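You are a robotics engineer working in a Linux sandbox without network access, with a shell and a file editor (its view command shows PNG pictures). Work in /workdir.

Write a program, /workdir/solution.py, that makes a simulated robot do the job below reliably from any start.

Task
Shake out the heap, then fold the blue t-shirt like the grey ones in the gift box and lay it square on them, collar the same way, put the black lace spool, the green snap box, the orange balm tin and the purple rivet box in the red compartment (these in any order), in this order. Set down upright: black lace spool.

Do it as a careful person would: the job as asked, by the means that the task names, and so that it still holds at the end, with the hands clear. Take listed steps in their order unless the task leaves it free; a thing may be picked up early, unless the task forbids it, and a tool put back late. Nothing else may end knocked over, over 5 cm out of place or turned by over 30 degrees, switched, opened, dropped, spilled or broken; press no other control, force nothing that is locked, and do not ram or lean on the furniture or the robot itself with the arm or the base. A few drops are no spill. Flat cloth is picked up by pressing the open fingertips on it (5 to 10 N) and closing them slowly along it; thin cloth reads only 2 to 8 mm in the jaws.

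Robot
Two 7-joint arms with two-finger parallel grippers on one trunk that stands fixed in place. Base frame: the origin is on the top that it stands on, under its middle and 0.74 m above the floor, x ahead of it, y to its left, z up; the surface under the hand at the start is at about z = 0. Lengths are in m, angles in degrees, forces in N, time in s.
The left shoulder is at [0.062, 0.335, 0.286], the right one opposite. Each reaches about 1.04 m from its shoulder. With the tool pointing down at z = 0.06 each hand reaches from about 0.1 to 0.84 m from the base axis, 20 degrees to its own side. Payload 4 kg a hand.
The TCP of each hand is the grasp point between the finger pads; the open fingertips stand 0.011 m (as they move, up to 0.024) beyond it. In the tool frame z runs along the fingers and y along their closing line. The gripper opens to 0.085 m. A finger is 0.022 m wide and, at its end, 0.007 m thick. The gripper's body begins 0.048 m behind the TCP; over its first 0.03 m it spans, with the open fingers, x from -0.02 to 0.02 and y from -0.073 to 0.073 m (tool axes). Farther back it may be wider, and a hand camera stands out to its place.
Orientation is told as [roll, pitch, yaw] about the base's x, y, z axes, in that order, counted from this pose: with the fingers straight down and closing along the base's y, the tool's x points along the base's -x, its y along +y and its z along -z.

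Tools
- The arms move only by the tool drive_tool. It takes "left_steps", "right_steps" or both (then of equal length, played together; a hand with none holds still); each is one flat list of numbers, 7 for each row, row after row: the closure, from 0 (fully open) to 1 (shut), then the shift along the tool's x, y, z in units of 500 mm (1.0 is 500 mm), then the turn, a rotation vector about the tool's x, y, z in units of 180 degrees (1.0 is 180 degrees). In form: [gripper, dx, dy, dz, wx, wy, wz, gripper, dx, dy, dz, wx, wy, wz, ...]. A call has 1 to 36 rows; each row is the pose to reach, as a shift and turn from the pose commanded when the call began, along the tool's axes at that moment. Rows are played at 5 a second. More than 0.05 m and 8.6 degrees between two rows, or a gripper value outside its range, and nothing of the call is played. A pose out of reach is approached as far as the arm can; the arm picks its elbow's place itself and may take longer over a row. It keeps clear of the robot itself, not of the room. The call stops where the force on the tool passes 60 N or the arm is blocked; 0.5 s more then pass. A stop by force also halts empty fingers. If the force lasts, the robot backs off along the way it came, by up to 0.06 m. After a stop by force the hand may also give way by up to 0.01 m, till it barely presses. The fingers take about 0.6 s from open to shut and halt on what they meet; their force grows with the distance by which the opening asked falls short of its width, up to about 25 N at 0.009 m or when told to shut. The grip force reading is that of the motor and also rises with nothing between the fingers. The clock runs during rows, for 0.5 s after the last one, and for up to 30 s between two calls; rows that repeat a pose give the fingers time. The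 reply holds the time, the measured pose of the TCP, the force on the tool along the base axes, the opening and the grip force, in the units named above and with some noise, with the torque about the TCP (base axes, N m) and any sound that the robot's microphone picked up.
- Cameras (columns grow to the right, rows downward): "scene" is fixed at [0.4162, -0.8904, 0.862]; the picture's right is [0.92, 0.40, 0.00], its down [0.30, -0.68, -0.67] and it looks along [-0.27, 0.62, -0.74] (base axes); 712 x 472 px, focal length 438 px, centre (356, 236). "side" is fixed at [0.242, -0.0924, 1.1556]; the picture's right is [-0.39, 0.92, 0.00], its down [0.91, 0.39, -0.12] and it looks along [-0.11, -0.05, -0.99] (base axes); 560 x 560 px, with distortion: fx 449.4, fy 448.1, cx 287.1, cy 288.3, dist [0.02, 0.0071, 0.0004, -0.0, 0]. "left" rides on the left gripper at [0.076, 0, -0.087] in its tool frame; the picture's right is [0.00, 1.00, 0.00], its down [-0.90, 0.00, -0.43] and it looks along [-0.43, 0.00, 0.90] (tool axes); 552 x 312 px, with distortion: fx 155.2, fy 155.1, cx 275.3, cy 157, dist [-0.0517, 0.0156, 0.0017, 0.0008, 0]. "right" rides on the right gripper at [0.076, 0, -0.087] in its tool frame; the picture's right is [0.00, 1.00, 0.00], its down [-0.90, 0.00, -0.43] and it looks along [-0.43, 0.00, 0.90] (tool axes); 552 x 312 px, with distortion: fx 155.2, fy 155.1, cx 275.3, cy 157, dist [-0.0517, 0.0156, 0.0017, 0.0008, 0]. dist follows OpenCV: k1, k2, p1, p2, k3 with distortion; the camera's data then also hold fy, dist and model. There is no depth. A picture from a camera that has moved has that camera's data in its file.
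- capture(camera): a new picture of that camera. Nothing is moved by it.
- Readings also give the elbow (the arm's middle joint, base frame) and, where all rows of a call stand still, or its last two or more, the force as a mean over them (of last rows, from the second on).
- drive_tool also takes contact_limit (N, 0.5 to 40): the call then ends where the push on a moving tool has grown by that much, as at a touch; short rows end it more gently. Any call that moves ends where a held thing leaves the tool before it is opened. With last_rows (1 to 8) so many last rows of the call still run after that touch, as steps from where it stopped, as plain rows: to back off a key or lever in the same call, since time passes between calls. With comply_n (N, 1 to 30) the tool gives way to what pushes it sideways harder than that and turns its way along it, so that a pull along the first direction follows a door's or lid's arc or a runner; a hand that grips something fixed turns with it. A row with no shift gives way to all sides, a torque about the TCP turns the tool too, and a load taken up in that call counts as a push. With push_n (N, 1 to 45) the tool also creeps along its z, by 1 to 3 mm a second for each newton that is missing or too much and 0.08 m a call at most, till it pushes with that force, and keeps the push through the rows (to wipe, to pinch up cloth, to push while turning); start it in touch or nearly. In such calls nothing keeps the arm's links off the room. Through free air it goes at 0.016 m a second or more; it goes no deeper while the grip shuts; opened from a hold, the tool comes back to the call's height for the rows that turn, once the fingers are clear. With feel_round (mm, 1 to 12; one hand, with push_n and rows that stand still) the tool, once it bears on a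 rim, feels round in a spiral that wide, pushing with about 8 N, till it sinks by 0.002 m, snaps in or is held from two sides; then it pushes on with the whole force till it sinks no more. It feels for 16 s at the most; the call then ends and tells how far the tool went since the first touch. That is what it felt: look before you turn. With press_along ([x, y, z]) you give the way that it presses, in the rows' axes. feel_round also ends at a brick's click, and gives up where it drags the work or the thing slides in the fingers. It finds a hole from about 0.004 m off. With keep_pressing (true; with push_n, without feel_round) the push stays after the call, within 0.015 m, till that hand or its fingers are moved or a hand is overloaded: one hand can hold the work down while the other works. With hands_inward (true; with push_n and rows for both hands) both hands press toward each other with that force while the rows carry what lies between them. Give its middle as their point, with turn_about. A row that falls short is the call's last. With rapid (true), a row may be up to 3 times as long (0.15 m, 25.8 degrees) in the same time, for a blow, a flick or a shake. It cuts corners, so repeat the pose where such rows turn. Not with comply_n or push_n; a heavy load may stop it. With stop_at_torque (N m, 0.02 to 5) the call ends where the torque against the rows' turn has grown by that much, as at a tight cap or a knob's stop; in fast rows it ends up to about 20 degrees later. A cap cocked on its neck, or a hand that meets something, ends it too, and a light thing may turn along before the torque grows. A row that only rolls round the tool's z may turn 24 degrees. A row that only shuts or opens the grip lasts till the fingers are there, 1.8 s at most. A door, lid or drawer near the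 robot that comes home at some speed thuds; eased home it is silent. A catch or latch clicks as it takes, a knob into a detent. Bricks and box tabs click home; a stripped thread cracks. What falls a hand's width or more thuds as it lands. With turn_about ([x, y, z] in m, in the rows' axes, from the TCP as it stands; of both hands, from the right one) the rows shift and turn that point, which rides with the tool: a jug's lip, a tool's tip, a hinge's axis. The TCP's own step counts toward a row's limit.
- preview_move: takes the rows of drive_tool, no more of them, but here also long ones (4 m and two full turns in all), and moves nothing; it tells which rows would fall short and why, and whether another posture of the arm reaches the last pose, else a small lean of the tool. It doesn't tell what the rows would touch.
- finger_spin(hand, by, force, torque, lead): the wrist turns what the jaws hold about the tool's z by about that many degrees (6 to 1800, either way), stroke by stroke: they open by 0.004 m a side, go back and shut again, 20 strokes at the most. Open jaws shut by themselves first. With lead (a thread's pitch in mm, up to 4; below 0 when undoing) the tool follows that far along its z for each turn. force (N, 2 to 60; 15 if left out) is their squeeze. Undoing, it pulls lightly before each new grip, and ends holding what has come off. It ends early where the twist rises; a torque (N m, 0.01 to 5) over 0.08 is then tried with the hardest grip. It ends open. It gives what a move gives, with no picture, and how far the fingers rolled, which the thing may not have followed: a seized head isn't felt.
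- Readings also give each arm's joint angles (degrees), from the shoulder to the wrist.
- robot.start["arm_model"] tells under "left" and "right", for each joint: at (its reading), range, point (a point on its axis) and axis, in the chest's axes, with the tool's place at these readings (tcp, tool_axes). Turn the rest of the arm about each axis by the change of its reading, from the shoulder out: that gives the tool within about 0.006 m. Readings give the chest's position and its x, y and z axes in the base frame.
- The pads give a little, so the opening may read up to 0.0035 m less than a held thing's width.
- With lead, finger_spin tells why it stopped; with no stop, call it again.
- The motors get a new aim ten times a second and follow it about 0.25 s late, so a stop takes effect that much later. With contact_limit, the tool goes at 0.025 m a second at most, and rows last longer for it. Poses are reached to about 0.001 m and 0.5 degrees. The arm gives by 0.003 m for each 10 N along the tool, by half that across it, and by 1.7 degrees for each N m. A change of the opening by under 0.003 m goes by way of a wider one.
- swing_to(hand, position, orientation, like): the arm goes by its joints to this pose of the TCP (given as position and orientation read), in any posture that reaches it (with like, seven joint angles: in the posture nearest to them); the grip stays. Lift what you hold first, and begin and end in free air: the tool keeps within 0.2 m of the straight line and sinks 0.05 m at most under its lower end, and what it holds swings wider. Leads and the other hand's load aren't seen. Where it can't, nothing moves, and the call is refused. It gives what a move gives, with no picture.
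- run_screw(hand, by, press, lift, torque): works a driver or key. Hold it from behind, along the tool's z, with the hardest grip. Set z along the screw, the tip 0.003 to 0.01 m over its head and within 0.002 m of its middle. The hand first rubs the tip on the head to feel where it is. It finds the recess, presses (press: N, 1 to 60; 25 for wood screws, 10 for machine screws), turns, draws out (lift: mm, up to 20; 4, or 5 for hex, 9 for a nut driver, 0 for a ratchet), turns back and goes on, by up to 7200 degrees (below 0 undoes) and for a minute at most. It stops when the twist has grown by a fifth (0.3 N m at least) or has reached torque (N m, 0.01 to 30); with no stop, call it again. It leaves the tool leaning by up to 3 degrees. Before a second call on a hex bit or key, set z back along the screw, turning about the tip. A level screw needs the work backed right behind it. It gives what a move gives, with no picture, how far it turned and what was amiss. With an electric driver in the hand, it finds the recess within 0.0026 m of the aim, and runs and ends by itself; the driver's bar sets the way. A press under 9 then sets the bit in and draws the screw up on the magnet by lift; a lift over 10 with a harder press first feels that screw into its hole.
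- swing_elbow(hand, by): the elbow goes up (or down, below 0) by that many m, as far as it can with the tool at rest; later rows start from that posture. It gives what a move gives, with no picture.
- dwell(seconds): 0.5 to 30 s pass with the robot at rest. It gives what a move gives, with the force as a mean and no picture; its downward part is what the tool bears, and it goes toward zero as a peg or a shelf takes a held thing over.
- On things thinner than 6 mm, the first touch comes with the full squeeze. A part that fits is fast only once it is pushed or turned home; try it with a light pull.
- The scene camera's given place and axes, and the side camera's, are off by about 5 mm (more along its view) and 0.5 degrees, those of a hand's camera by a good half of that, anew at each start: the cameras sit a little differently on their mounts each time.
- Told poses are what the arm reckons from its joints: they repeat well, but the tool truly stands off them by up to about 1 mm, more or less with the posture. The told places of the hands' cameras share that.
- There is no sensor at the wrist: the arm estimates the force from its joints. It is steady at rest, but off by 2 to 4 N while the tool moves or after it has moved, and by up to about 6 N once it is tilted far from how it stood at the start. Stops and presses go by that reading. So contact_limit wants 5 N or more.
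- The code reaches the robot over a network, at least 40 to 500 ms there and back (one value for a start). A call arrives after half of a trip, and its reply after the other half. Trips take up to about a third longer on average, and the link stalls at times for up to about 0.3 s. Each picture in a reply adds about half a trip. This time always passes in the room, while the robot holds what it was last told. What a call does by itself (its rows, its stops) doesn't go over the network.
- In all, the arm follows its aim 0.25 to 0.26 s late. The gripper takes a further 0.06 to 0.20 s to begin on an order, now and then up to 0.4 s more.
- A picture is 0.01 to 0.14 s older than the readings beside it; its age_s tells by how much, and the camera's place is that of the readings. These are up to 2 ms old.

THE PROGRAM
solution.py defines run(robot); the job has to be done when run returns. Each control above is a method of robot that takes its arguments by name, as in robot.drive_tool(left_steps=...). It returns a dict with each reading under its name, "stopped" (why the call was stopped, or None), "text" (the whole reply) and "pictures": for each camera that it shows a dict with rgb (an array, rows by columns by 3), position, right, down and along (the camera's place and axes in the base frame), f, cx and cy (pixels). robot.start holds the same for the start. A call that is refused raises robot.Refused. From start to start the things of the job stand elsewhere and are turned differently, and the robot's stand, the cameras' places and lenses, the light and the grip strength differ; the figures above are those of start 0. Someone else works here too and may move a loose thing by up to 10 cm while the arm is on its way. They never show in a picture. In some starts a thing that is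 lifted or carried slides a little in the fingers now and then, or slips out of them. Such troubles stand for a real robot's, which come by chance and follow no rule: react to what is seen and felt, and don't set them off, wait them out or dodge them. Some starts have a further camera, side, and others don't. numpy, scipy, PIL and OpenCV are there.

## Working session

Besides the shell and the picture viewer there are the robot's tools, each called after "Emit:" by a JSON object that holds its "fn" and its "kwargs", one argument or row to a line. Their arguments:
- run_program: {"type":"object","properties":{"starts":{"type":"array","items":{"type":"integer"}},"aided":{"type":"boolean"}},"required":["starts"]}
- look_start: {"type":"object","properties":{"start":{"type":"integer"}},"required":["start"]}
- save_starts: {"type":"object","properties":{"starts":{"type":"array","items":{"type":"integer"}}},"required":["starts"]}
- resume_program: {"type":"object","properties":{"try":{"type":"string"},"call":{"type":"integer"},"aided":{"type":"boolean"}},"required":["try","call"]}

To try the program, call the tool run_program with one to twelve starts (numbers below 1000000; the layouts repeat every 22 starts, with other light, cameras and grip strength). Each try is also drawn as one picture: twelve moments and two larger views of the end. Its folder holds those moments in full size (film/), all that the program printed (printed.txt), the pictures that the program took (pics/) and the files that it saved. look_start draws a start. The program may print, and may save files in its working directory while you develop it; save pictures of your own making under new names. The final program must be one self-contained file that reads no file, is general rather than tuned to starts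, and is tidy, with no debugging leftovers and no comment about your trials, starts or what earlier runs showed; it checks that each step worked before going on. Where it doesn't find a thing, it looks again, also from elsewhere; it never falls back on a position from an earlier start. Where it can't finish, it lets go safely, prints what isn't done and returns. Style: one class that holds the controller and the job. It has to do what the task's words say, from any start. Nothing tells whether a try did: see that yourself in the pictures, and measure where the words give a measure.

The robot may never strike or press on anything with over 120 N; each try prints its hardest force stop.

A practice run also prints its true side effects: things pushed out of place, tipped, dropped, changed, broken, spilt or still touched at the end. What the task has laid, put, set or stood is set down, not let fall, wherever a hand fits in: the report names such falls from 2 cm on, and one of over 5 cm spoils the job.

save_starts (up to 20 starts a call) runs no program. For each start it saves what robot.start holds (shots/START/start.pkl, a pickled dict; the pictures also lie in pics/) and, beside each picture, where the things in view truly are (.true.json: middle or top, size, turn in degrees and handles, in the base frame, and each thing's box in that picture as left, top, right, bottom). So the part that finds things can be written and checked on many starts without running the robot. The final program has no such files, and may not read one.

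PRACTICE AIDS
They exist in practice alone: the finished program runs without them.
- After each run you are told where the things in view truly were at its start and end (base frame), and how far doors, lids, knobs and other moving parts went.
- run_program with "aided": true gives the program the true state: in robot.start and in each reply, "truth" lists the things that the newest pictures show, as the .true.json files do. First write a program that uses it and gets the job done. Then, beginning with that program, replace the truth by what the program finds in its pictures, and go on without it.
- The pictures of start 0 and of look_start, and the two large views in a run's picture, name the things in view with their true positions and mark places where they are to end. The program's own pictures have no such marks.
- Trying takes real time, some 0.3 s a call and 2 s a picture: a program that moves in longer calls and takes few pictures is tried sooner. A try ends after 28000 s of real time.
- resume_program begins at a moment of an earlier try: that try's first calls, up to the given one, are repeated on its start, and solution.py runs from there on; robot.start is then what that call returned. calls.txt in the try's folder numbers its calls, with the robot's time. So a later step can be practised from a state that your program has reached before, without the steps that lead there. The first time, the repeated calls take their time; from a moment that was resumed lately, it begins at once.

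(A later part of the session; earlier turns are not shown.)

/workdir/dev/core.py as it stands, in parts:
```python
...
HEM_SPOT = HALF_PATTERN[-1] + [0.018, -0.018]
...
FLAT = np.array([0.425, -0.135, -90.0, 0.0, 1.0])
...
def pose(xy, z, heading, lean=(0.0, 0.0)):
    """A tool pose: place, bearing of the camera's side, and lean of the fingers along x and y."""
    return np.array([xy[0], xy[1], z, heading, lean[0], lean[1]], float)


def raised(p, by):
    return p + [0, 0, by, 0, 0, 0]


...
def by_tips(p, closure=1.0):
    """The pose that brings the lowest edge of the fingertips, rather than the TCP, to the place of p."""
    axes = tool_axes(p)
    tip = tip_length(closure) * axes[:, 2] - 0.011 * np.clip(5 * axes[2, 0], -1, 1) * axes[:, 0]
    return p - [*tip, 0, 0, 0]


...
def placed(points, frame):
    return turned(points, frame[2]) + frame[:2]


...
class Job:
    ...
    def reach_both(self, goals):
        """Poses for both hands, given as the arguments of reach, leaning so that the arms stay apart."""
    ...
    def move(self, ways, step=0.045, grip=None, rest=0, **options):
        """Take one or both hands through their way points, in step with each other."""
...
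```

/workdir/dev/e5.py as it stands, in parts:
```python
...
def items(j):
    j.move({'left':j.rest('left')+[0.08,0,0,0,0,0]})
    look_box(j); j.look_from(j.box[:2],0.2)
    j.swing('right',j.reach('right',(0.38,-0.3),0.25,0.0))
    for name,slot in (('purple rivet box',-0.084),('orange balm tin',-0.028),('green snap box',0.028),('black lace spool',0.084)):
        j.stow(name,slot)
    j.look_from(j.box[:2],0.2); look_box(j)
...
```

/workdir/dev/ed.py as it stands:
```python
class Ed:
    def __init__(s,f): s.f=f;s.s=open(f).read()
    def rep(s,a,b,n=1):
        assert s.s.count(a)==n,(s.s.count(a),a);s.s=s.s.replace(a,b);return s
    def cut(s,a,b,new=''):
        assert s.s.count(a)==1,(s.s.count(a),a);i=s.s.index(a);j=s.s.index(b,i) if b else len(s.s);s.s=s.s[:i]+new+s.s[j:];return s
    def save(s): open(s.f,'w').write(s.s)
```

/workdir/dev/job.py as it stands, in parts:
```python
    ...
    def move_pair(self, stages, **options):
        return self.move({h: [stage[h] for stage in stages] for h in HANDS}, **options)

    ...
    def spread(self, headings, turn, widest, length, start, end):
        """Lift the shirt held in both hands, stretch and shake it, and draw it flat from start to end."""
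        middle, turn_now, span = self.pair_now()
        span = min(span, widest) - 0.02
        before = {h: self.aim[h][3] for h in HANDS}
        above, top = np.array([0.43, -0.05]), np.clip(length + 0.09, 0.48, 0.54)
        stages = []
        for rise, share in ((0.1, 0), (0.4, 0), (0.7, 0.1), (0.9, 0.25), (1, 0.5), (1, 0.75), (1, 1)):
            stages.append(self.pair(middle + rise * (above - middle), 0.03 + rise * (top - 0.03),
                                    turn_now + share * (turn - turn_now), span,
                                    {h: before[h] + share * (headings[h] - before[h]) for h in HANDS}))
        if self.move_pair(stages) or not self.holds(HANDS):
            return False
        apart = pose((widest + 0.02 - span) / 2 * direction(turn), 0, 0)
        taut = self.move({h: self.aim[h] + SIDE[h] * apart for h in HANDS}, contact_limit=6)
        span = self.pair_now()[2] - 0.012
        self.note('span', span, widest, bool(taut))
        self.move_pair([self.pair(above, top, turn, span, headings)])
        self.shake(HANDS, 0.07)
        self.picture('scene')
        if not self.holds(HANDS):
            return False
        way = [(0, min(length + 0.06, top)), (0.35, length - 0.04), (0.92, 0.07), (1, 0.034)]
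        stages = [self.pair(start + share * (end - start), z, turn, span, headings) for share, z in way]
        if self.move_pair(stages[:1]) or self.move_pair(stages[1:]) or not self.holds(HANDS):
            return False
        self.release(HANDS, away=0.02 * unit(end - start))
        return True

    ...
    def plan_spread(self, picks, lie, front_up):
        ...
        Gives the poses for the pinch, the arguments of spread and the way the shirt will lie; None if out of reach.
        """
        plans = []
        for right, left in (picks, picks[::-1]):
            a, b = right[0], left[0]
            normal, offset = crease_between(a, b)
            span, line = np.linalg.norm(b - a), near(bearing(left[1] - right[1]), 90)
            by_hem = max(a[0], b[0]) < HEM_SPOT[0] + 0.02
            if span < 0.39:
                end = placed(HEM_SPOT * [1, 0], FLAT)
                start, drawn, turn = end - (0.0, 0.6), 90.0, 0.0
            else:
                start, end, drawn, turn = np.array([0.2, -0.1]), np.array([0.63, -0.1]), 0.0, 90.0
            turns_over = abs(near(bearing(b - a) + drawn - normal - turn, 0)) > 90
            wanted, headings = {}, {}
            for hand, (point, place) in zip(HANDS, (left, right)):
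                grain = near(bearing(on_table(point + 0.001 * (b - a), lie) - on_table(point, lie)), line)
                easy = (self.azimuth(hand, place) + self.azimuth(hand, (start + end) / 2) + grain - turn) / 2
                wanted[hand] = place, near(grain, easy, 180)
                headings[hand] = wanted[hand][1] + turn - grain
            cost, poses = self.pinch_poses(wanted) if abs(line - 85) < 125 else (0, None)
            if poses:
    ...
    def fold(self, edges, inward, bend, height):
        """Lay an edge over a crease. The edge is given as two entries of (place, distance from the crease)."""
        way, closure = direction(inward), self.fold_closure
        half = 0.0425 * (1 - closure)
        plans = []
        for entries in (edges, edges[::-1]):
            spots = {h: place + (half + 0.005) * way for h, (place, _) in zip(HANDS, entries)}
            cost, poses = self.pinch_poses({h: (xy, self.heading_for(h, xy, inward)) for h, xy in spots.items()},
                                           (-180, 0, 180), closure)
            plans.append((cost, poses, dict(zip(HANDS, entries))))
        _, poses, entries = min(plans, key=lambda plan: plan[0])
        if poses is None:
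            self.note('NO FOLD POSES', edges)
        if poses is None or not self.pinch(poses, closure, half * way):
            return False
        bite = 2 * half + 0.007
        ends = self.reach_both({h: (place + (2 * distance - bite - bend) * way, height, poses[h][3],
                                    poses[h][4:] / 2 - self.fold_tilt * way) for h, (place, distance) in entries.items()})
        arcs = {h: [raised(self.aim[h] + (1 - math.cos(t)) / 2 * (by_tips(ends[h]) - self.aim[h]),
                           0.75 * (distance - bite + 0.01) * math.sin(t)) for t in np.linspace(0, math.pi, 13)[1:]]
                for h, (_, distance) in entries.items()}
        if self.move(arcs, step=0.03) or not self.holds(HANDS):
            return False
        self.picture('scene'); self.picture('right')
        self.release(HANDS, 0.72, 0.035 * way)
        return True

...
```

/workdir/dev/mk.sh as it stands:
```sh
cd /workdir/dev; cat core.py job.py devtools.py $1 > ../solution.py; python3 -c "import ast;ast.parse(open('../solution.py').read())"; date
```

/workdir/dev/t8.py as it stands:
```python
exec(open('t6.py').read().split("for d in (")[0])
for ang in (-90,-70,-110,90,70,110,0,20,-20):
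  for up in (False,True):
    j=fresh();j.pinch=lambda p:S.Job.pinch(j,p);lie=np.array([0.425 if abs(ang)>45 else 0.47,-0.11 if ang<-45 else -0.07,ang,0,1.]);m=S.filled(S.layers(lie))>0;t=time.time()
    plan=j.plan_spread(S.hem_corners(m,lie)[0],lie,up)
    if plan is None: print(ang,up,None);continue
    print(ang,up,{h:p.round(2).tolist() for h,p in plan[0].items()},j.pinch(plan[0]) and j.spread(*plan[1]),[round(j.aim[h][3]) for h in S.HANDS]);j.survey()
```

```bash
cd /workdir/dev && python3 - <<'E'
from ed import Ed
j=Ed('job.py')
j.cut("            if span < 0.39:","            else:\n                start, end, drawn, turn",'''            if span < 0.37:
                end = placed(HEM_SPOT * [1, 0], FLAT) if by_hem or span > 0.31 else np.array([0.49, 0.23])
                start, drawn, turn = np.array([min(0.575 - span / 2, 0.47), -0.41]), 90.0, 0.0
''')
j.rep("way = [(0, min(length + 0.06, top)), (0.35, length - 0.04), (0.92, 0.07), (1, 0.034)]","way = [(0.1, min(length + 0.05, top)), (0, length + 0.01), (0.2, length - 0.05), (0.55, 0.55 * length), (0.92, 0.07), (1, 0.034)]")
j.rep("self.move_pair(stages[:1]) or self.move_pair(stages[1:])","self.move_pair(stages[:2]) or self.move_pair(stages[2:])")
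j.cut("        ends = self.reach_both({h: (place + (2 * distance","        if self.move(arcs",'''        clear = self.reach_both({h: (place + (2 * distance - bite - bend + 0.035) * way, height + 0.02, poses[h][3],
                                     poses[h][4:] / 2 - self.fold_tilt * way) for h, (place, distance) in entries.items()})
        arcs = {}
        for hand, (_, distance) in entries.items():
            change = by_tips(clear[hand] - pose(0.035 * way, 0.02, 0)) - self.aim[hand]
            arcs[hand] = [raised(self.aim[hand] + (1 - math.cos(t)) / 2 * change, 0.75 * (distance - bite + 0.01) * math.sin(t))
                          for t in np.linspace(0, math.pi, 13)[1:]]
''')
j.save()
E
sh mk.sh e5.py; python3 t6.py | head -24| grep -v pinch | cut -c1-170; python3 t8.py | cut -c1-170
```

```text
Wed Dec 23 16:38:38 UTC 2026
[  0.425  -0.135 -90.      0.      1.   ]
True {'left': [0.39, 0.1, 0.13, -90.0, -30.0, 0.0], 'right': [0.48, -0.24, 0.13, 90.0, -30.0, -15.0]}
True {'left': [0.46, 0.1, 0.13, -90.0, 30.0, 0.0], 'right': [0.42, -0.24, 0.13, 90.0, 22.26, -2.0]}
True {'left': [0.35, -0.33, 0.14, -180.0, 19.98, -15.84], 'right': [0.5, -0.35, 0.14, 0.0, -2.0, 29.82]}
[  0.445  -0.155 -86.      0.      1.   ]
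WARN t=60.8 {'right room'} {'left': [0.39, 0.08, 0.13, -86.0, -29.93, -2.09], 'right': [0.51, -0.25, 0.13, 94.0, -26.74, -19.2]}
True {'left': [0.39, 0.08, 0.13, -86.0, -29.93, -2.09], 'right': [0.51, -0.25, 0.13, 94.0, -26.74, -19.2]}
True {'left': [0.46, 0.08, 0.13, -86.0, 29.93, 2.09], 'right': [0.47, -0.25, 0.13, 94.0, 29.93, 2.09]}
True {'left': [0.39, -0.36, 0.14, -176.0, 21.59, -20.82], 'right': [0.53, -0.37, 0.14, 4.0, -12.07, 29.23]}
[  0.405  -0.155 -94.      0.      1.   ]
True {'left': [0.39, 0.08, 0.13, -94.0, -29.93, 2.09], 'right': [0.46, -0.26, 0.13, 86.0, -30.97, -12.87]}
True {'left': [0.46, 0.08, 0.13, -94.0, 29.93, -2.09], 'right': [0.37, -0.26, 0.13, 86.0, 12.45, -6.4]}
True {'left': [0.32, -0.35, 0.14, -184.0, 22.39, -24.4], 'right': [0.46, -0.38, 0.14, -4.0, -7.88, 30.62]}
True [-0.05, -0.62, 0.18, -76.0, 48.51, 12.1]
-90 False {'left': [0.58, 0.13, 0.02, 0.0, 0.0, 0.0], 'right': [0.27, 0.13, 0.02, 0.0, 0.0, 0.0]} True [0, 0]
-90 True {'left': [0.27, 0.13, 0.02, -0.0, 0.0, -0.0], 'right': [0.58, 0.13, 0.02, 180.0, -0.0, 0.0]} True [-180, 0]
-70 False {'left': [0.49, 0.17, 0.02, 20.0, 0.0, 0.0], 'right': [0.2, 0.06, 0.02, 20.0, 0.0, 0.0]} True [0, 0]
-70 True {'left': [0.2, 0.06, 0.02, 20.0, 0.0, 0.0], 'right': [0.49, 0.17, 0.02, 200.0, -0.0, -0.0]} True [-180, 0]
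-110 False {'left': [0.36, 0.17, 0.02, -20.0, 0.0, -0.0], 'right': [0.66, 0.06, 0.02, 175.0, 19.92, -1.74]} True [-180, 0]
-110 True {'left': [0.36, 0.17, 0.02, -20.0, 0.0, -0.0], 'right': [0.66, 0.06, 0.02, 175.0, 19.92, -1.74]} True [-180, 0]
90 False {'left': [0.26, -0.31, 0.02, 0.0, -15.0, -0.0], 'right': [0.58, -0.31, 0.02, 150.0, -0.0, 0.0]} True [-180, 0]
90 True {'left': [0.58, -0.31, 0.02, -30.0, 21.65, -12.5], 'right': [0.26, -0.31, 0.02, -15.0, -14.49, 3.88]} True [0, 0]
70 False {'left': [0.19, -0.24, 0.02, -20.0, -14.1, 5.13], 'right': [0.49, -0.35, 0.02, 145.0, -0.0, 0.0]} True [-180, 0]
WARN t=323.8 {'gap'} {'left': [0.57, -0.05, 0.54, 0.0, 25.7, -19.07], 'right': [0.29, -0.05, 0.54, 0.0, 6.31, 7.75]}
70 True {'left': [0.49, -0.35, 0.02, -95.0, -2.18, -24.9], 'right': [0.19, -0.24, 0.02, -5.0, -24.9, 2.18]} True [0, 0]
110 False {'left': [0.36, -0.35, 0.02, -70.0, 8.55, -23.49], 'right': [0.66, -0.24, 0.02, 155.0, 22.66, -10.57]} True [-180, 0]
110 True {'left': [0.36, -0.35, 0.02, -70.0, 8.55, -23.49], 'right': [0.66, -0.24, 0.02, 155.0, 22.66, -10.57]} True [-180, 0]
0 False {'left': [0.23, 0.09, 0.02, -90.0, -0.0, -0.0], 'right': [0.23, -0.23, 0.02, 90.0, -0.0, -20.0]} True [-180, 0]
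0 True {'left': [0.23, 0.09, 0.02, -90.0, -0.0, -0.0], 'right': [0.23, -0.23, 0.02, 90.0, -0.0, -20.0]} True [-180, 0]
20 False {'left': [0.19, -0.01, 0.02, -70.0, 0.0, -0.0], 'right': [0.29, -0.29, 0.02, 125.0, -5.74, 8.19]} True [-180, 0]
20 True {'left': [0.19, -0.01, 0.02, -70.0, 0.0, -0.0], 'right': [0.29, -0.29, 0.02, 125.0, -5.74, 8.19]} True [-180, 0]
-20 False {'left': [0.3, 0.16, 0.02, 70.0, 0.0, 0.0], 'right': [0.19, -0.14, 0.02, 70.0, -3.42, -9.4]} True [0, 0]
-20 True {'left': [0.3, 0.16, 0.02, 70.0, 0.0, 0.0], 'right': [0.19, -0.14, 0.02, 70.0, -3.42, -9.4]} True [0, 0]
```

Emit:
{"fn": "run_program", "kwargs": {
  "starts": [0,1,2,3,4,5,6,7,11,12,14,17],
  "aided": true
}}

```text
start 0: the program ran to its end; ended at 464 s after 196 calls; force stops 0; side effects: none; picture: runs/007_start0/film.png
truly, at the start (base frame, m): blue t-shirt middle [0.143, -0.165, 0.03], its own corners (two of the hem, then the upper outer ends) [[0.069, -0.196, 0.002], [0.152, -0.194, 0.005], [0.186, -0.239, 0.001], [0.045, -0.128, 0.001]], the middle of its top edge [0.235, -0.123, 0.009], 18% lying open; black lace spool middle [0.055, 0.185, 0.029], turned -90.0 degrees; red compartment top [0.273, -0.534, 0.004], turned -76.0 degrees; green snap box middle [0.127, 0.185, 0.022], turned -90.0 degrees; orange balm tin middle [0.199, 0.185, 0.021], turned -90.0 degrees; purple rivet box middle [0.271, 0.185, 0.022], turned -90.0 degrees
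truly, at the end (base frame, m): blue t-shirt middle [0.133, -0.569, 0.065], its own corners (two of the hem, then the upper outer ends) [[0.177, -0.531, 0.049], [0.227, -0.603, 0.037], [0.281, -0.603, 0.05], [0.143, -0.485, 0.053]], the middle of its top edge [0.201, -0.53, 0.078], 25% lying open; black lace spool middle [0.252, -0.453, 0.029], turned -76.0 degrees; red compartment top [0.273, -0.534, 0.004], turned -76.0 degrees; green snap box middle [0.266, -0.508, 0.022], turned -76.0 degrees; orange balm tin middle [0.281, -0.563, 0.021], turned -76.0 degrees; purple rivet box middle [0.298, -0.62, 0.022], turned -71.0 degrees; folded grey t-shirt middle [0.094, -0.576, 0.035], turned -76.0 degrees; folded grey t-shirt middle [0.098, -0.569, 0.014], turned -77.0 degrees; cream gift box middle [0.132, -0.568, 0.015], turned -76.0 degrees

start 1: the program ran to its end; ended at 413 s after 180 calls; force stops 0; side effects: none; picture: runs/007_start1/film.png
truly, at the start (base frame, m): blue t-shirt middle [0.154, -0.157, 0.03], its own corners (two of the hem, then the upper outer ends) [[0.233, -0.145, 0.002], [0.152, -0.127, 0.005], [0.13, -0.074, 0.001], [0.24, -0.216, 0.001]], the middle of its top edge [0.054, -0.174, 0.009], 17% lying open; black lace spool middle [0.055, 0.185, 0.029], turned -90.0 degrees; red compartment top [0.318, -0.587, 0.004], turned -89.0 degrees; green snap box middle [0.127, 0.185, 0.022], turned -90.0 degrees; orange balm tin middle [0.199, 0.185, 0.021], turned -90.0 degrees; purple rivet box middle [0.271, 0.185, 0.022], turned -90.0 degrees
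truly, at the end (base frame, m): blue t-shirt middle [0.191, -0.589, 0.064], its own corners (two of the hem, then the upper outer ends) [[0.287, -0.558, 0.022], [0.256, -0.668, 0.018], [0.299, -0.611, 0.018], [0.292, -0.489, 0.034]], the middle of its top edge [0.231, -0.581, 0.053], 27% lying open; black lace spool middle [0.376, -0.201, 0.019], turned -18.0 degrees; red compartment top [0.318, -0.587, 0.004], turned -89.0 degrees; green snap box middle [0.21, 0.185, 0.022], turned -90.0 degrees; orange balm tin middle [0.322, -0.616, 0.021], turned -89.0 degrees; purple rivet box middle [0.321, -0.675, 0.022], turned -89.0 degrees; folded grey t-shirt middle [0.135, -0.588, 0.035], turned -89.0 degrees; folded grey t-shirt middle [0.137, -0.587, 0.014], turned -90.0 degrees; cream gift box middle [0.173, -0.589, 0.015], turned -89.0 degrees

start 2: the program ran to its end; ended at 158 s after 78 calls; force stops 0; side effects: none; picture: runs/007_start2/film.png
truly, at the start (base frame, m): blue t-shirt middle [0.142, -0.157, 0.03], its own corners (two of the hem, then the upper outer ends) [[0.086, -0.1, 0.002], [0.118, -0.176, 0.005], [0.088, -0.225, 0.001], [0.139, -0.052, 0.001]], the middle of its top edge [0.214, -0.228, 0.009], 18% lying open; black lace spool middle [0.055, 0.185, 0.029], turned -90.0 degrees; red compartment top [0.294, -0.616, 0.004], turned -108.0 degrees; green snap box middle [0.127, 0.185, 0.022], turned -90.0 degrees; orange balm tin middle [0.199, 0.185, 0.021], turned -90.0 degrees; purple rivet box middle [0.271, 0.185, 0.022], turned -90.0 degrees
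truly, at the end (base frame, m): blue t-shirt middle [0.52, -0.579, 0.022], its own corners (two of the hem, then the upper outer ends) [[0.599, -0.43, 0.007], [0.538, -0.525, 0.011], [0.422, -0.461, 0.011], [0.548, -0.652, 0.001]], the middle of its top edge [0.477, -0.576, 0.002], 22% lying open; black lace spool middle [0.379, -0.149, 0.019], turned 154.0 degrees; red compartment top [0.294, -0.616, 0.004], turned -108.0 degrees; green snap box middle [0.302, -0.59, 0.022], turned -108.0 degrees; orange balm tin middle [0.282, -0.644, 0.021], turned -108.0 degrees; purple rivet box middle [0.267, -0.698, 0.022], turned -108.0 degrees; folded grey t-shirt middle [0.12, -0.559, 0.035], turned -107.0 degrees; folded grey t-shirt middle [0.122, -0.563, 0.014], turned -108.0 degrees; cream gift box middle [0.156, -0.572, 0.015], turned -108.0 degrees

start 3: the program ran to its end; ended at 401 s after 182 calls; force stops 0; side effects: none; picture: runs/007_start3/film.png
truly, at the start (base frame, m): blue t-shirt middle [0.152, -0.155, 0.03], its own corners (two of the hem, then the upper outer ends) [[0.218, -0.109, 0.002], [0.137, -0.128, 0.005], [0.094, -0.091, 0.001], [0.256, -0.17, 0.001]], the middle of its top edge [0.07, -0.214, 0.009], 18% lying open; black lace spool middle [0.055, 0.185, 0.029], turned -90.0 degrees; red compartment top [0.305, -0.552, 0.004], turned -94.0 degrees; green snap box middle [0.127, 0.185, 0.022], turned -90.0 degrees; orange balm tin middle [0.199, 0.185, 0.021], turned -90.0 degrees; purple rivet box middle [0.271, 0.185, 0.022], turned -90.0 degrees
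truly, at the end (base frame, m): blue t-shirt middle [0.181, -0.545, 0.062], its own corners (two of the hem, then the upper outer ends) [[0.282, -0.497, 0.009], [0.211, -0.591, 0.047], [0.279, -0.663, 0.036], [0.293, -0.45, 0.005]], the middle of its top edge [0.248, -0.543, 0.049], 25% lying open; black lace spool middle [0.311, -0.468, 0.029], turned -85.0 degrees; red compartment top [0.305, -0.552, 0.004], turned -94.0 degrees; green snap box middle [0.308, -0.525, 0.022], turned -94.0 degrees; orange balm tin middle [0.303, -0.583, 0.021], turned -94.0 degrees; purple rivet box middle [0.3, -0.637, 0.022], turned -94.0 degrees; folded grey t-shirt middle [0.123, -0.537, 0.035], turned -94.0 degrees; folded grey t-shirt middle [0.124, -0.54, 0.014], turned -95.0 degrees; cream gift box middle [0.161, -0.541, 0.015], turned -94.0 degrees

start 4: the program ran to its end; ended at 465 s after 169 calls; force stops 0; side effects: none; picture: runs/007_start4/film.png
truly, at the start (base frame, m): blue t-shirt middle [0.152, -0.155, 0.03], its own corners (two of the hem, then the upper outer ends) [[0.22, -0.111, 0.002], [0.138, -0.128, 0.005], [0.097, -0.088, 0.001], [0.255, -0.174, 0.001]], the middle of its top edge [0.068, -0.211, 0.009], 18% lying open; black lace spool middle [0.055, 0.185, 0.029], turned -90.0 degrees; red compartment top [0.307, -0.58, 0.004], turned -87.0 degrees; green snap box middle [0.127, 0.185, 0.022], turned -90.0 degrees; orange balm tin middle [0.199, 0.185, 0.021], turned -90.0 degrees; purple rivet box middle [0.271, 0.185, 0.022], turned -90.0 degrees
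truly, at the end (base frame, m): blue t-shirt middle [0.432, -0.039, 0.006], its own corners (two of the hem, then the upper outer ends) [[0.622, -0.272, 0.002], [0.283, -0.287, 0.002], [0.18, 0.06, 0.009], [0.623, 0.049, 0.021]], the middle of its top edge [0.432, 0.038, 0.006], 79% lying open; black lace spool middle [0.305, -0.495, 0.029], turned -87.0 degrees; red compartment top [0.307, -0.58, 0.004], turned -87.0 degrees; green snap box middle [0.308, -0.553, 0.022], turned -87.0 degrees; orange balm tin middle [0.309, -0.611, 0.021], turned -87.0 degrees; purple rivet box middle [0.313, -0.665, 0.022], turned -87.0 degrees; folded grey t-shirt middle [0.124, -0.589, 0.035], turned -87.0 degrees; folded grey t-shirt middle [0.129, -0.586, 0.014], turned -87.0 degrees; cream gift box middle [0.162, -0.588, 0.015], turned -87.0 degrees

start 5: the program ran to its end; ended at 474 s after 197 calls; force stops 0; side effects: none; picture: runs/007_start5/film.png
truly, at the start (base frame, m): blue t-shirt middle [0.154, -0.157, 0.03], its own corners (two of the hem, then the upper outer ends) [[0.234, -0.151, 0.002], [0.155, -0.127, 0.005], [0.137, -0.073, 0.001], [0.236, -0.223, 0.001]], the middle of its top edge [0.053, -0.167, 0.009], 17% lying open; black lace spool middle [0.055, 0.185, 0.029], turned -90.0 degrees; red compartment top [0.294, -0.592, 0.004], turned -95.0 degrees; green snap box middle [0.127, 0.185, 0.022], turned -90.0 degrees; orange balm tin middle [0.199, 0.185, 0.021], turned -90.0 degrees; purple rivet box middle [0.271, 0.185, 0.022], turned -90.0 degrees; gift tray middle [0.163, 0.185, 0.007], turned -90.0 degrees
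truly, at the end (base frame, m): blue t-shirt middle [0.165, -0.585, 0.069], its own corners (two of the hem, then the upper outer ends) [[0.278, -0.505, 0.032], [0.217, -0.599, 0.047], [0.268, -0.673, 0.044], [0.275, -0.592, 0.03]], the middle of its top edge [0.235, -0.566, 0.056], 22% lying open; black lace spool middle [0.301, -0.508, 0.029], turned -95.0 degrees; red compartment top [0.294, -0.592, 0.004], turned -95.0 degrees; green snap box middle [0.295, -0.566, 0.022], turned -95.0 degrees; orange balm tin middle [0.292, -0.623, 0.021], turned -95.0 degrees; purple rivet box middle [0.288, -0.678, 0.022], turned -94.0 degrees; folded grey t-shirt middle [0.112, -0.575, 0.035], turned -94.0 degrees; folded grey t-shirt middle [0.113, -0.579, 0.014], turned -95.0 degrees; cream gift box middle [0.15, -0.58, 0.015], turned -95.0 degrees

start 6: the program ran to its end; ended at 169 s after 79 calls; force stops 0; side effects: none; picture: runs/007_start6/film.png
truly, at the start (base frame, m): blue t-shirt middle [0.154, -0.157, 0.03], its own corners (two of the hem, then the upper outer ends) [[0.234, -0.148, 0.002], [0.153, -0.127, 0.005], [0.133, -0.073, 0.001], [0.238, -0.219, 0.001]], the middle of its top edge [0.054, -0.171, 0.009], 17% lying open; black lace spool middle [0.055, 0.185, 0.029], turned -90.0 degrees; red compartment top [0.311, -0.612, 0.004], turned -104.0 degrees; green snap box middle [0.127, 0.185, 0.022], turned -90.0 degrees; orange balm tin middle [0.199, 0.185, 0.021], turned -90.0 degrees; purple rivet box middle [0.271, 0.185, 0.022], turned -90.0 degrees
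truly, at the end (base frame, m): blue t-shirt middle [0.509, -0.525, 0.017], its own corners (two of the hem, then the upper outer ends) [[0.549, -0.542, 0.033], [0.419, -0.394, 0.003], [0.547, -0.334, 0.001], [0.597, -0.539, 0.004]], the middle of its top edge [0.568, -0.421, 0.006], 29% lying open; black lace spool middle [0.333, -0.53, 0.029], turned -104.0 degrees; red compartment top [0.311, -0.612, 0.004], turned -104.0 degrees; green snap box middle [0.319, -0.586, 0.022], turned -104.0 degrees; orange balm tin middle [0.303, -0.642, 0.021], turned -104.0 degrees; purple rivet box middle [0.29, -0.698, 0.022], turned -104.0 degrees; folded grey t-shirt middle [0.133, -0.568, 0.035], turned -103.0 degrees; folded grey t-shirt middle [0.135, -0.574, 0.014], turned -104.0 degrees; cream gift box middle [0.17, -0.578, 0.015], turned -104.0 degrees

start 7: the program ran to its end; ended at 419 s after 159 calls; force stops 0; side effects: gift tray was pushed out of place; picture: runs/007_start7/film.png
truly, at the start (base frame, m): blue t-shirt middle [0.15, -0.154, 0.03], its own corners (two of the hem, then the upper outer ends) [[0.197, -0.089, 0.002], [0.127, -0.133, 0.005], [0.074, -0.112, 0.001], [0.253, -0.134, 0.001]], the middle of its top edge [0.092, -0.237, 0.009], 18% lying open; black lace spool middle [0.055, 0.185, 0.029], turned -90.0 degrees; red compartment top [0.287, -0.581, 0.004], turned -98.0 degrees; green snap box middle [0.127, 0.185, 0.022], turned -90.0 degrees; orange balm tin middle [0.199, 0.185, 0.021], turned -90.0 degrees; purple rivet box middle [0.271, 0.185, 0.022], turned -90.0 degrees
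truly, at the end (base frame, m): blue t-shirt middle [0.438, -0.117, 0.006], its own corners (two of the hem, then the upper outer ends) [[0.252, 0.119, 0.008], [0.582, 0.133, 0.015], [0.606, -0.202, 0.001], [0.269, -0.274, 0.02]], the middle of its top edge [0.45, -0.335, 0.002], 92% lying open; black lace spool middle [0.302, -0.5, 0.023], turned -97.0 degrees; red compartment top [0.288, -0.581, 0.004], turned -98.0 degrees; green snap box middle [0.291, -0.554, 0.021], turned -98.0 degrees; orange balm tin middle [0.281, -0.612, 0.021], turned 180.0 degrees; purple rivet box middle [0.273, -0.667, 0.022], turned 82.0 degrees; folded grey t-shirt middle [0.106, -0.553, 0.035], turned -98.0 degrees; folded grey t-shirt middle [0.108, -0.559, 0.014], turned -99.0 degrees; cream gift box middle [0.144, -0.559, 0.015], turned -98.0 degrees

start 11: the program ran to its end; ended at 454 s after 190 calls; force stops 0; side effects: none; picture: runs/007_start11/film.png
truly, at the start (base frame, m): blue t-shirt middle [0.143, -0.156, 0.03], its own corners (two of the hem, then the upper outer ends) [[0.101, -0.087, 0.002], [0.115, -0.169, 0.005], [0.075, -0.209, 0.001], [0.165, -0.053, 0.001]], the middle of its top edge [0.197, -0.241, 0.009], 17% lying open; black lace spool middle [0.055, 0.185, 0.029], turned -90.0 degrees; red compartment top [0.27, -0.574, 0.004], turned -89.0 degrees; green snap box middle [0.127, 0.185, 0.022], turned -90.0 degrees; orange balm tin middle [0.199, 0.185, 0.021], turned -90.0 degrees; purple rivet box middle [0.271, 0.185, 0.022], turned -90.0 degrees; gift tray middle [0.163, 0.185, 0.007], turned -90.0 degrees
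truly, at the end (base frame, m): blue t-shirt middle [0.134, -0.573, 0.07], its own corners (two of the hem, then the upper outer ends) [[0.22, -0.534, 0.024], [0.18, -0.632, 0.047], [0.24, -0.629, 0.031], [0.246, -0.534, 0.029]], the middle of its top edge [0.179, -0.59, 0.047], 22% lying open; black lace spool middle [0.27, -0.49, 0.029], turned -89.0 degrees; red compartment top [0.27, -0.574, 0.004], turned -89.0 degrees; green snap box middle [0.175, 0.199, 0.022], turned -90.0 degrees; orange balm tin middle [0.268, -0.604, 0.021], turned -89.0 degrees; purple rivet box middle [0.27, -0.662, 0.022], turned -89.0 degrees; folded grey t-shirt middle [0.087, -0.577, 0.035], turned -88.0 degrees; folded grey t-shirt middle [0.091, -0.576, 0.014], turned -89.0 degrees; cream gift box middle [0.125, -0.578, 0.015], turned -89.0 degrees

start 12: the program ran to its end; ended at 175 s after 79 calls; force stops 0; side effects: none; picture: runs/007_start12/film.png
truly, at the start (base frame, m): blue t-shirt middle [0.141, -0.161, 0.03], its own corners (two of the hem, then the upper outer ends) [[0.063, -0.143, 0.002], [0.132, -0.19, 0.005], [0.133, -0.247, 0.001], [0.083, -0.074, 0.001]], the middle of its top edge [0.24, -0.181, 0.009], 18% lying open; black lace spool middle [0.055, 0.185, 0.029], turned -90.0 degrees; red compartment top [0.319, -0.537, 0.004], turned -78.0 degrees; green snap box middle [0.127, 0.185, 0.022], turned -90.0 degrees; orange balm tin middle [0.199, 0.185, 0.021], turned -90.0 degrees; purple rivet box middle [0.271, 0.185, 0.022], turned -90.0 degrees; gift tray middle [0.163, 0.185, 0.007], turned -90.0 degrees
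truly, at the end (base frame, m): blue t-shirt middle [0.521, -0.569, 0.02], its own corners (two of the hem, then the upper outer ends) [[0.549, -0.418, 0.015], [0.524, -0.498, 0.016], [0.411, -0.452, 0.012], [0.567, -0.635, 0.001]], the middle of its top edge [0.453, -0.554, 0.002], 25% lying open; black lace spool middle [0.3, -0.456, 0.029], turned -78.0 degrees; red compartment top [0.319, -0.538, 0.004], turned -78.0 degrees; green snap box middle [0.313, -0.512, 0.022], turned -78.0 degrees; orange balm tin middle [0.327, -0.569, 0.021], turned -78.0 degrees; purple rivet box middle [0.335, -0.622, 0.022], turned -78.0 degrees; folded grey t-shirt middle [0.14, -0.575, 0.035], turned -77.0 degrees; folded grey t-shirt middle [0.144, -0.568, 0.014], turned -78.0 degrees; cream gift box middle [0.178, -0.568, 0.015], turned -78.0 degrees

start 14: the program ran to its end; ended at 396 s after 181 calls; force stops 0; side effects: none; picture: runs/007_start14/film.png
truly, at the start (base frame, m): blue t-shirt middle [0.148, -0.167, 0.03], its own corners (two of the hem, then the upper outer ends) [[0.127, -0.244, 0.002], [0.177, -0.178, 0.005], [0.234, -0.179, 0.001], [0.059, -0.221, 0.001]], the middle of its top edge [0.173, -0.069, 0.009], 18% lying open; black lace spool middle [0.055, 0.185, 0.029], turned -90.0 degrees; red compartment top [0.271, -0.599, 0.004], turned -103.0 degrees; green snap box middle [0.127, 0.185, 0.022], turned -90.0 degrees; orange balm tin middle [0.199, 0.185, 0.021], turned -90.0 degrees; purple rivet box middle [0.271, 0.185, 0.022], turned -90.0 degrees
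truly, at the end (base frame, m): blue t-shirt middle [0.142, -0.564, 0.062], its own corners (two of the hem, then the upper outer ends) [[0.223, -0.566, 0.033], [0.195, -0.603, 0.047], [0.225, -0.618, 0.031], [0.262, -0.499, 0.038]], the middle of its top edge [0.226, -0.568, 0.05], 26% lying open; black lace spool middle [0.288, -0.517, 0.029], turned -111.0 degrees; red compartment top [0.271, -0.599, 0.004], turned -103.0 degrees; green snap box middle [0.203, 0.174, 0.022], turned -25.0 degrees; orange balm tin middle [0.267, -0.628, 0.021], turned -103.0 degrees; purple rivet box middle [0.254, -0.684, 0.022], turned -103.0 degrees; folded grey t-shirt middle [0.093, -0.555, 0.035], turned -103.0 degrees; folded grey t-shirt middle [0.095, -0.562, 0.014], turned -104.0 degrees; cream gift box middle [0.13, -0.565, 0.015], turned -103.0 degrees

start 17: the program ran to its end; ended at 403 s after 151 calls; force stops 0; side effects: none; picture: runs/007_start17/film.png
truly, at the start (base frame, m): blue t-shirt middle [0.154, -0.163, 0.03], its own corners (two of the hem, then the upper outer ends) [[0.209, -0.221, 0.002], [0.178, -0.145, 0.005], [0.209, -0.096, 0.001], [0.155, -0.268, 0.001]], the middle of its top edge [0.083, -0.091, 0.009], 18% lying open; black lace spool middle [0.055, 0.185, 0.029], turned -90.0 degrees; red compartment top [0.324, -0.594, 0.004], turned -101.0 degrees; green snap box middle [0.127, 0.185, 0.022], turned -90.0 degrees; orange balm tin middle [0.199, 0.185, 0.021], turned -90.0 degrees; purple rivet box middle [0.271, 0.185, 0.022], turned -90.0 degrees
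truly, at the end (base frame, m): blue t-shirt middle [0.444, -0.087, 0.003], its own corners (two of the hem, then the upper outer ends) [[0.166, -0.191, 0.004], [0.244, 0.131, 0.002], [0.612, 0.121, 0.02], [0.487, -0.365, 0.011]], the middle of its top edge [0.646, -0.145, 0.002], 94% lying open; black lace spool middle [0.341, -0.511, 0.029], turned -101.0 degrees; red compartment top [0.324, -0.594, 0.004], turned -101.0 degrees; green snap box middle [0.33, -0.57, 0.022], turned -101.0 degrees; orange balm tin middle [0.32, -0.623, 0.021], turned -101.0 degrees; purple rivet box middle [0.309, -0.681, 0.022], turned -100.0 degrees; folded grey t-shirt middle [0.144, -0.557, 0.035], turned -101.0 degrees; folded grey t-shirt middle [0.146, -0.565, 0.014], turned -102.0 degrees; cream gift box middle [0.182, -0.566, 0.015], turned -101.0 degrees
```

```bash
cd /workdir/dev; ls -la; wc -l core.py job.py devtools.py e5.py; cat mk.sh
```

```text
total 5168
drwxr-xr-x 3 agent agent    4096 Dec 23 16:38 .
drwxr-xr-x 7 agent agent    4096 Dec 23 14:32 ..
-rw-r--r-- 1 agent agent    4090 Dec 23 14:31 base.py
-rw-r--r-- 1 agent agent   25477 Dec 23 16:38 core.py
-rw-r--r-- 1 agent agent   22398 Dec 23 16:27 core_v1.py
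-rw-r--r-- 1 agent agent    2561 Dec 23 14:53 devtools.py
-rw-r--r-- 1 agent agent     907 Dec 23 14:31 e1.py
-rw-r--r-- 1 agent agent     935 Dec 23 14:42 e2.py
-rw-r--r-- 1 agent agent    1162 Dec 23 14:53 e3.py
-rw-r--r-- 1 agent agent     168 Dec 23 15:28 e4.py
-rw-r--r-- 1 agent agent    2205 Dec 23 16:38 e5.py
-rw-r--r-- 1 agent agent     361 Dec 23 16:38 ed.py
-rw-r--r-- 1 agent agent    2562 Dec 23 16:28 fake.py
-rw-r--r-- 1 agent agent    1388 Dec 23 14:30 geo.py
-rw-r--r-- 1 agent agent   19383 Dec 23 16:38 job.py
-rw-r--r-- 1 agent agent   12397 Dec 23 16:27 job_v1.py
-rw-r--r-- 1 agent agent    2310 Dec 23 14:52 kin.py
-rw-r--r-- 1 agent agent 3736978 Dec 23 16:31 m1.png
-rw-r--r-- 1 agent agent 1343538 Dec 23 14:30 m2.png
-rw-r--r-- 1 agent agent     140 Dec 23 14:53 mk.sh
-rw-r--r-- 1 agent agent     918 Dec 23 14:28 montage.py
-rw-r--r-- 1 agent agent     799 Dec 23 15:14 sheet.py
-rw-r--r-- 1 agent agent    1053 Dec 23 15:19 stats.py
-rw-r--r-- 1 agent agent     789 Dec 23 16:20 stops.py
-rw-r--r-- 1 agent agent     588 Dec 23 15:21 t1.py
-rw-r--r-- 1 agent agent    1194 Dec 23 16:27 t2.py
-rw-r--r-- 1 agent agent     300 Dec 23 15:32 t3.py
-rw-r--r-- 1 agent agent     665 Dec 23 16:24 t4.py
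-rw-r--r-- 1 agent agent     980 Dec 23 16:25 t5.py
-rw-r--r-- 1 agent agent    1472 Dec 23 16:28 t6.py
-rw-r--r-- 1 agent agent     540 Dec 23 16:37 t7.py
-rw-r--r-- 1 agent agent     558 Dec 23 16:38 t8.py
drwxr-xr-x 2 agent agent    4096 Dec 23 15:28 tmp
-rw-r--r-- 1 agent agent    1715 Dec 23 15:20 viz.py
  550 core.py
  335 job.py
   40 devtools.py
   43 e5.py
  968 total
cd /workdir/dev; cat core.py job.py devtools.py $1 > ../solution.py; python3 -c "import ast;ast.parse(open('../solution.py').read())"; date
```

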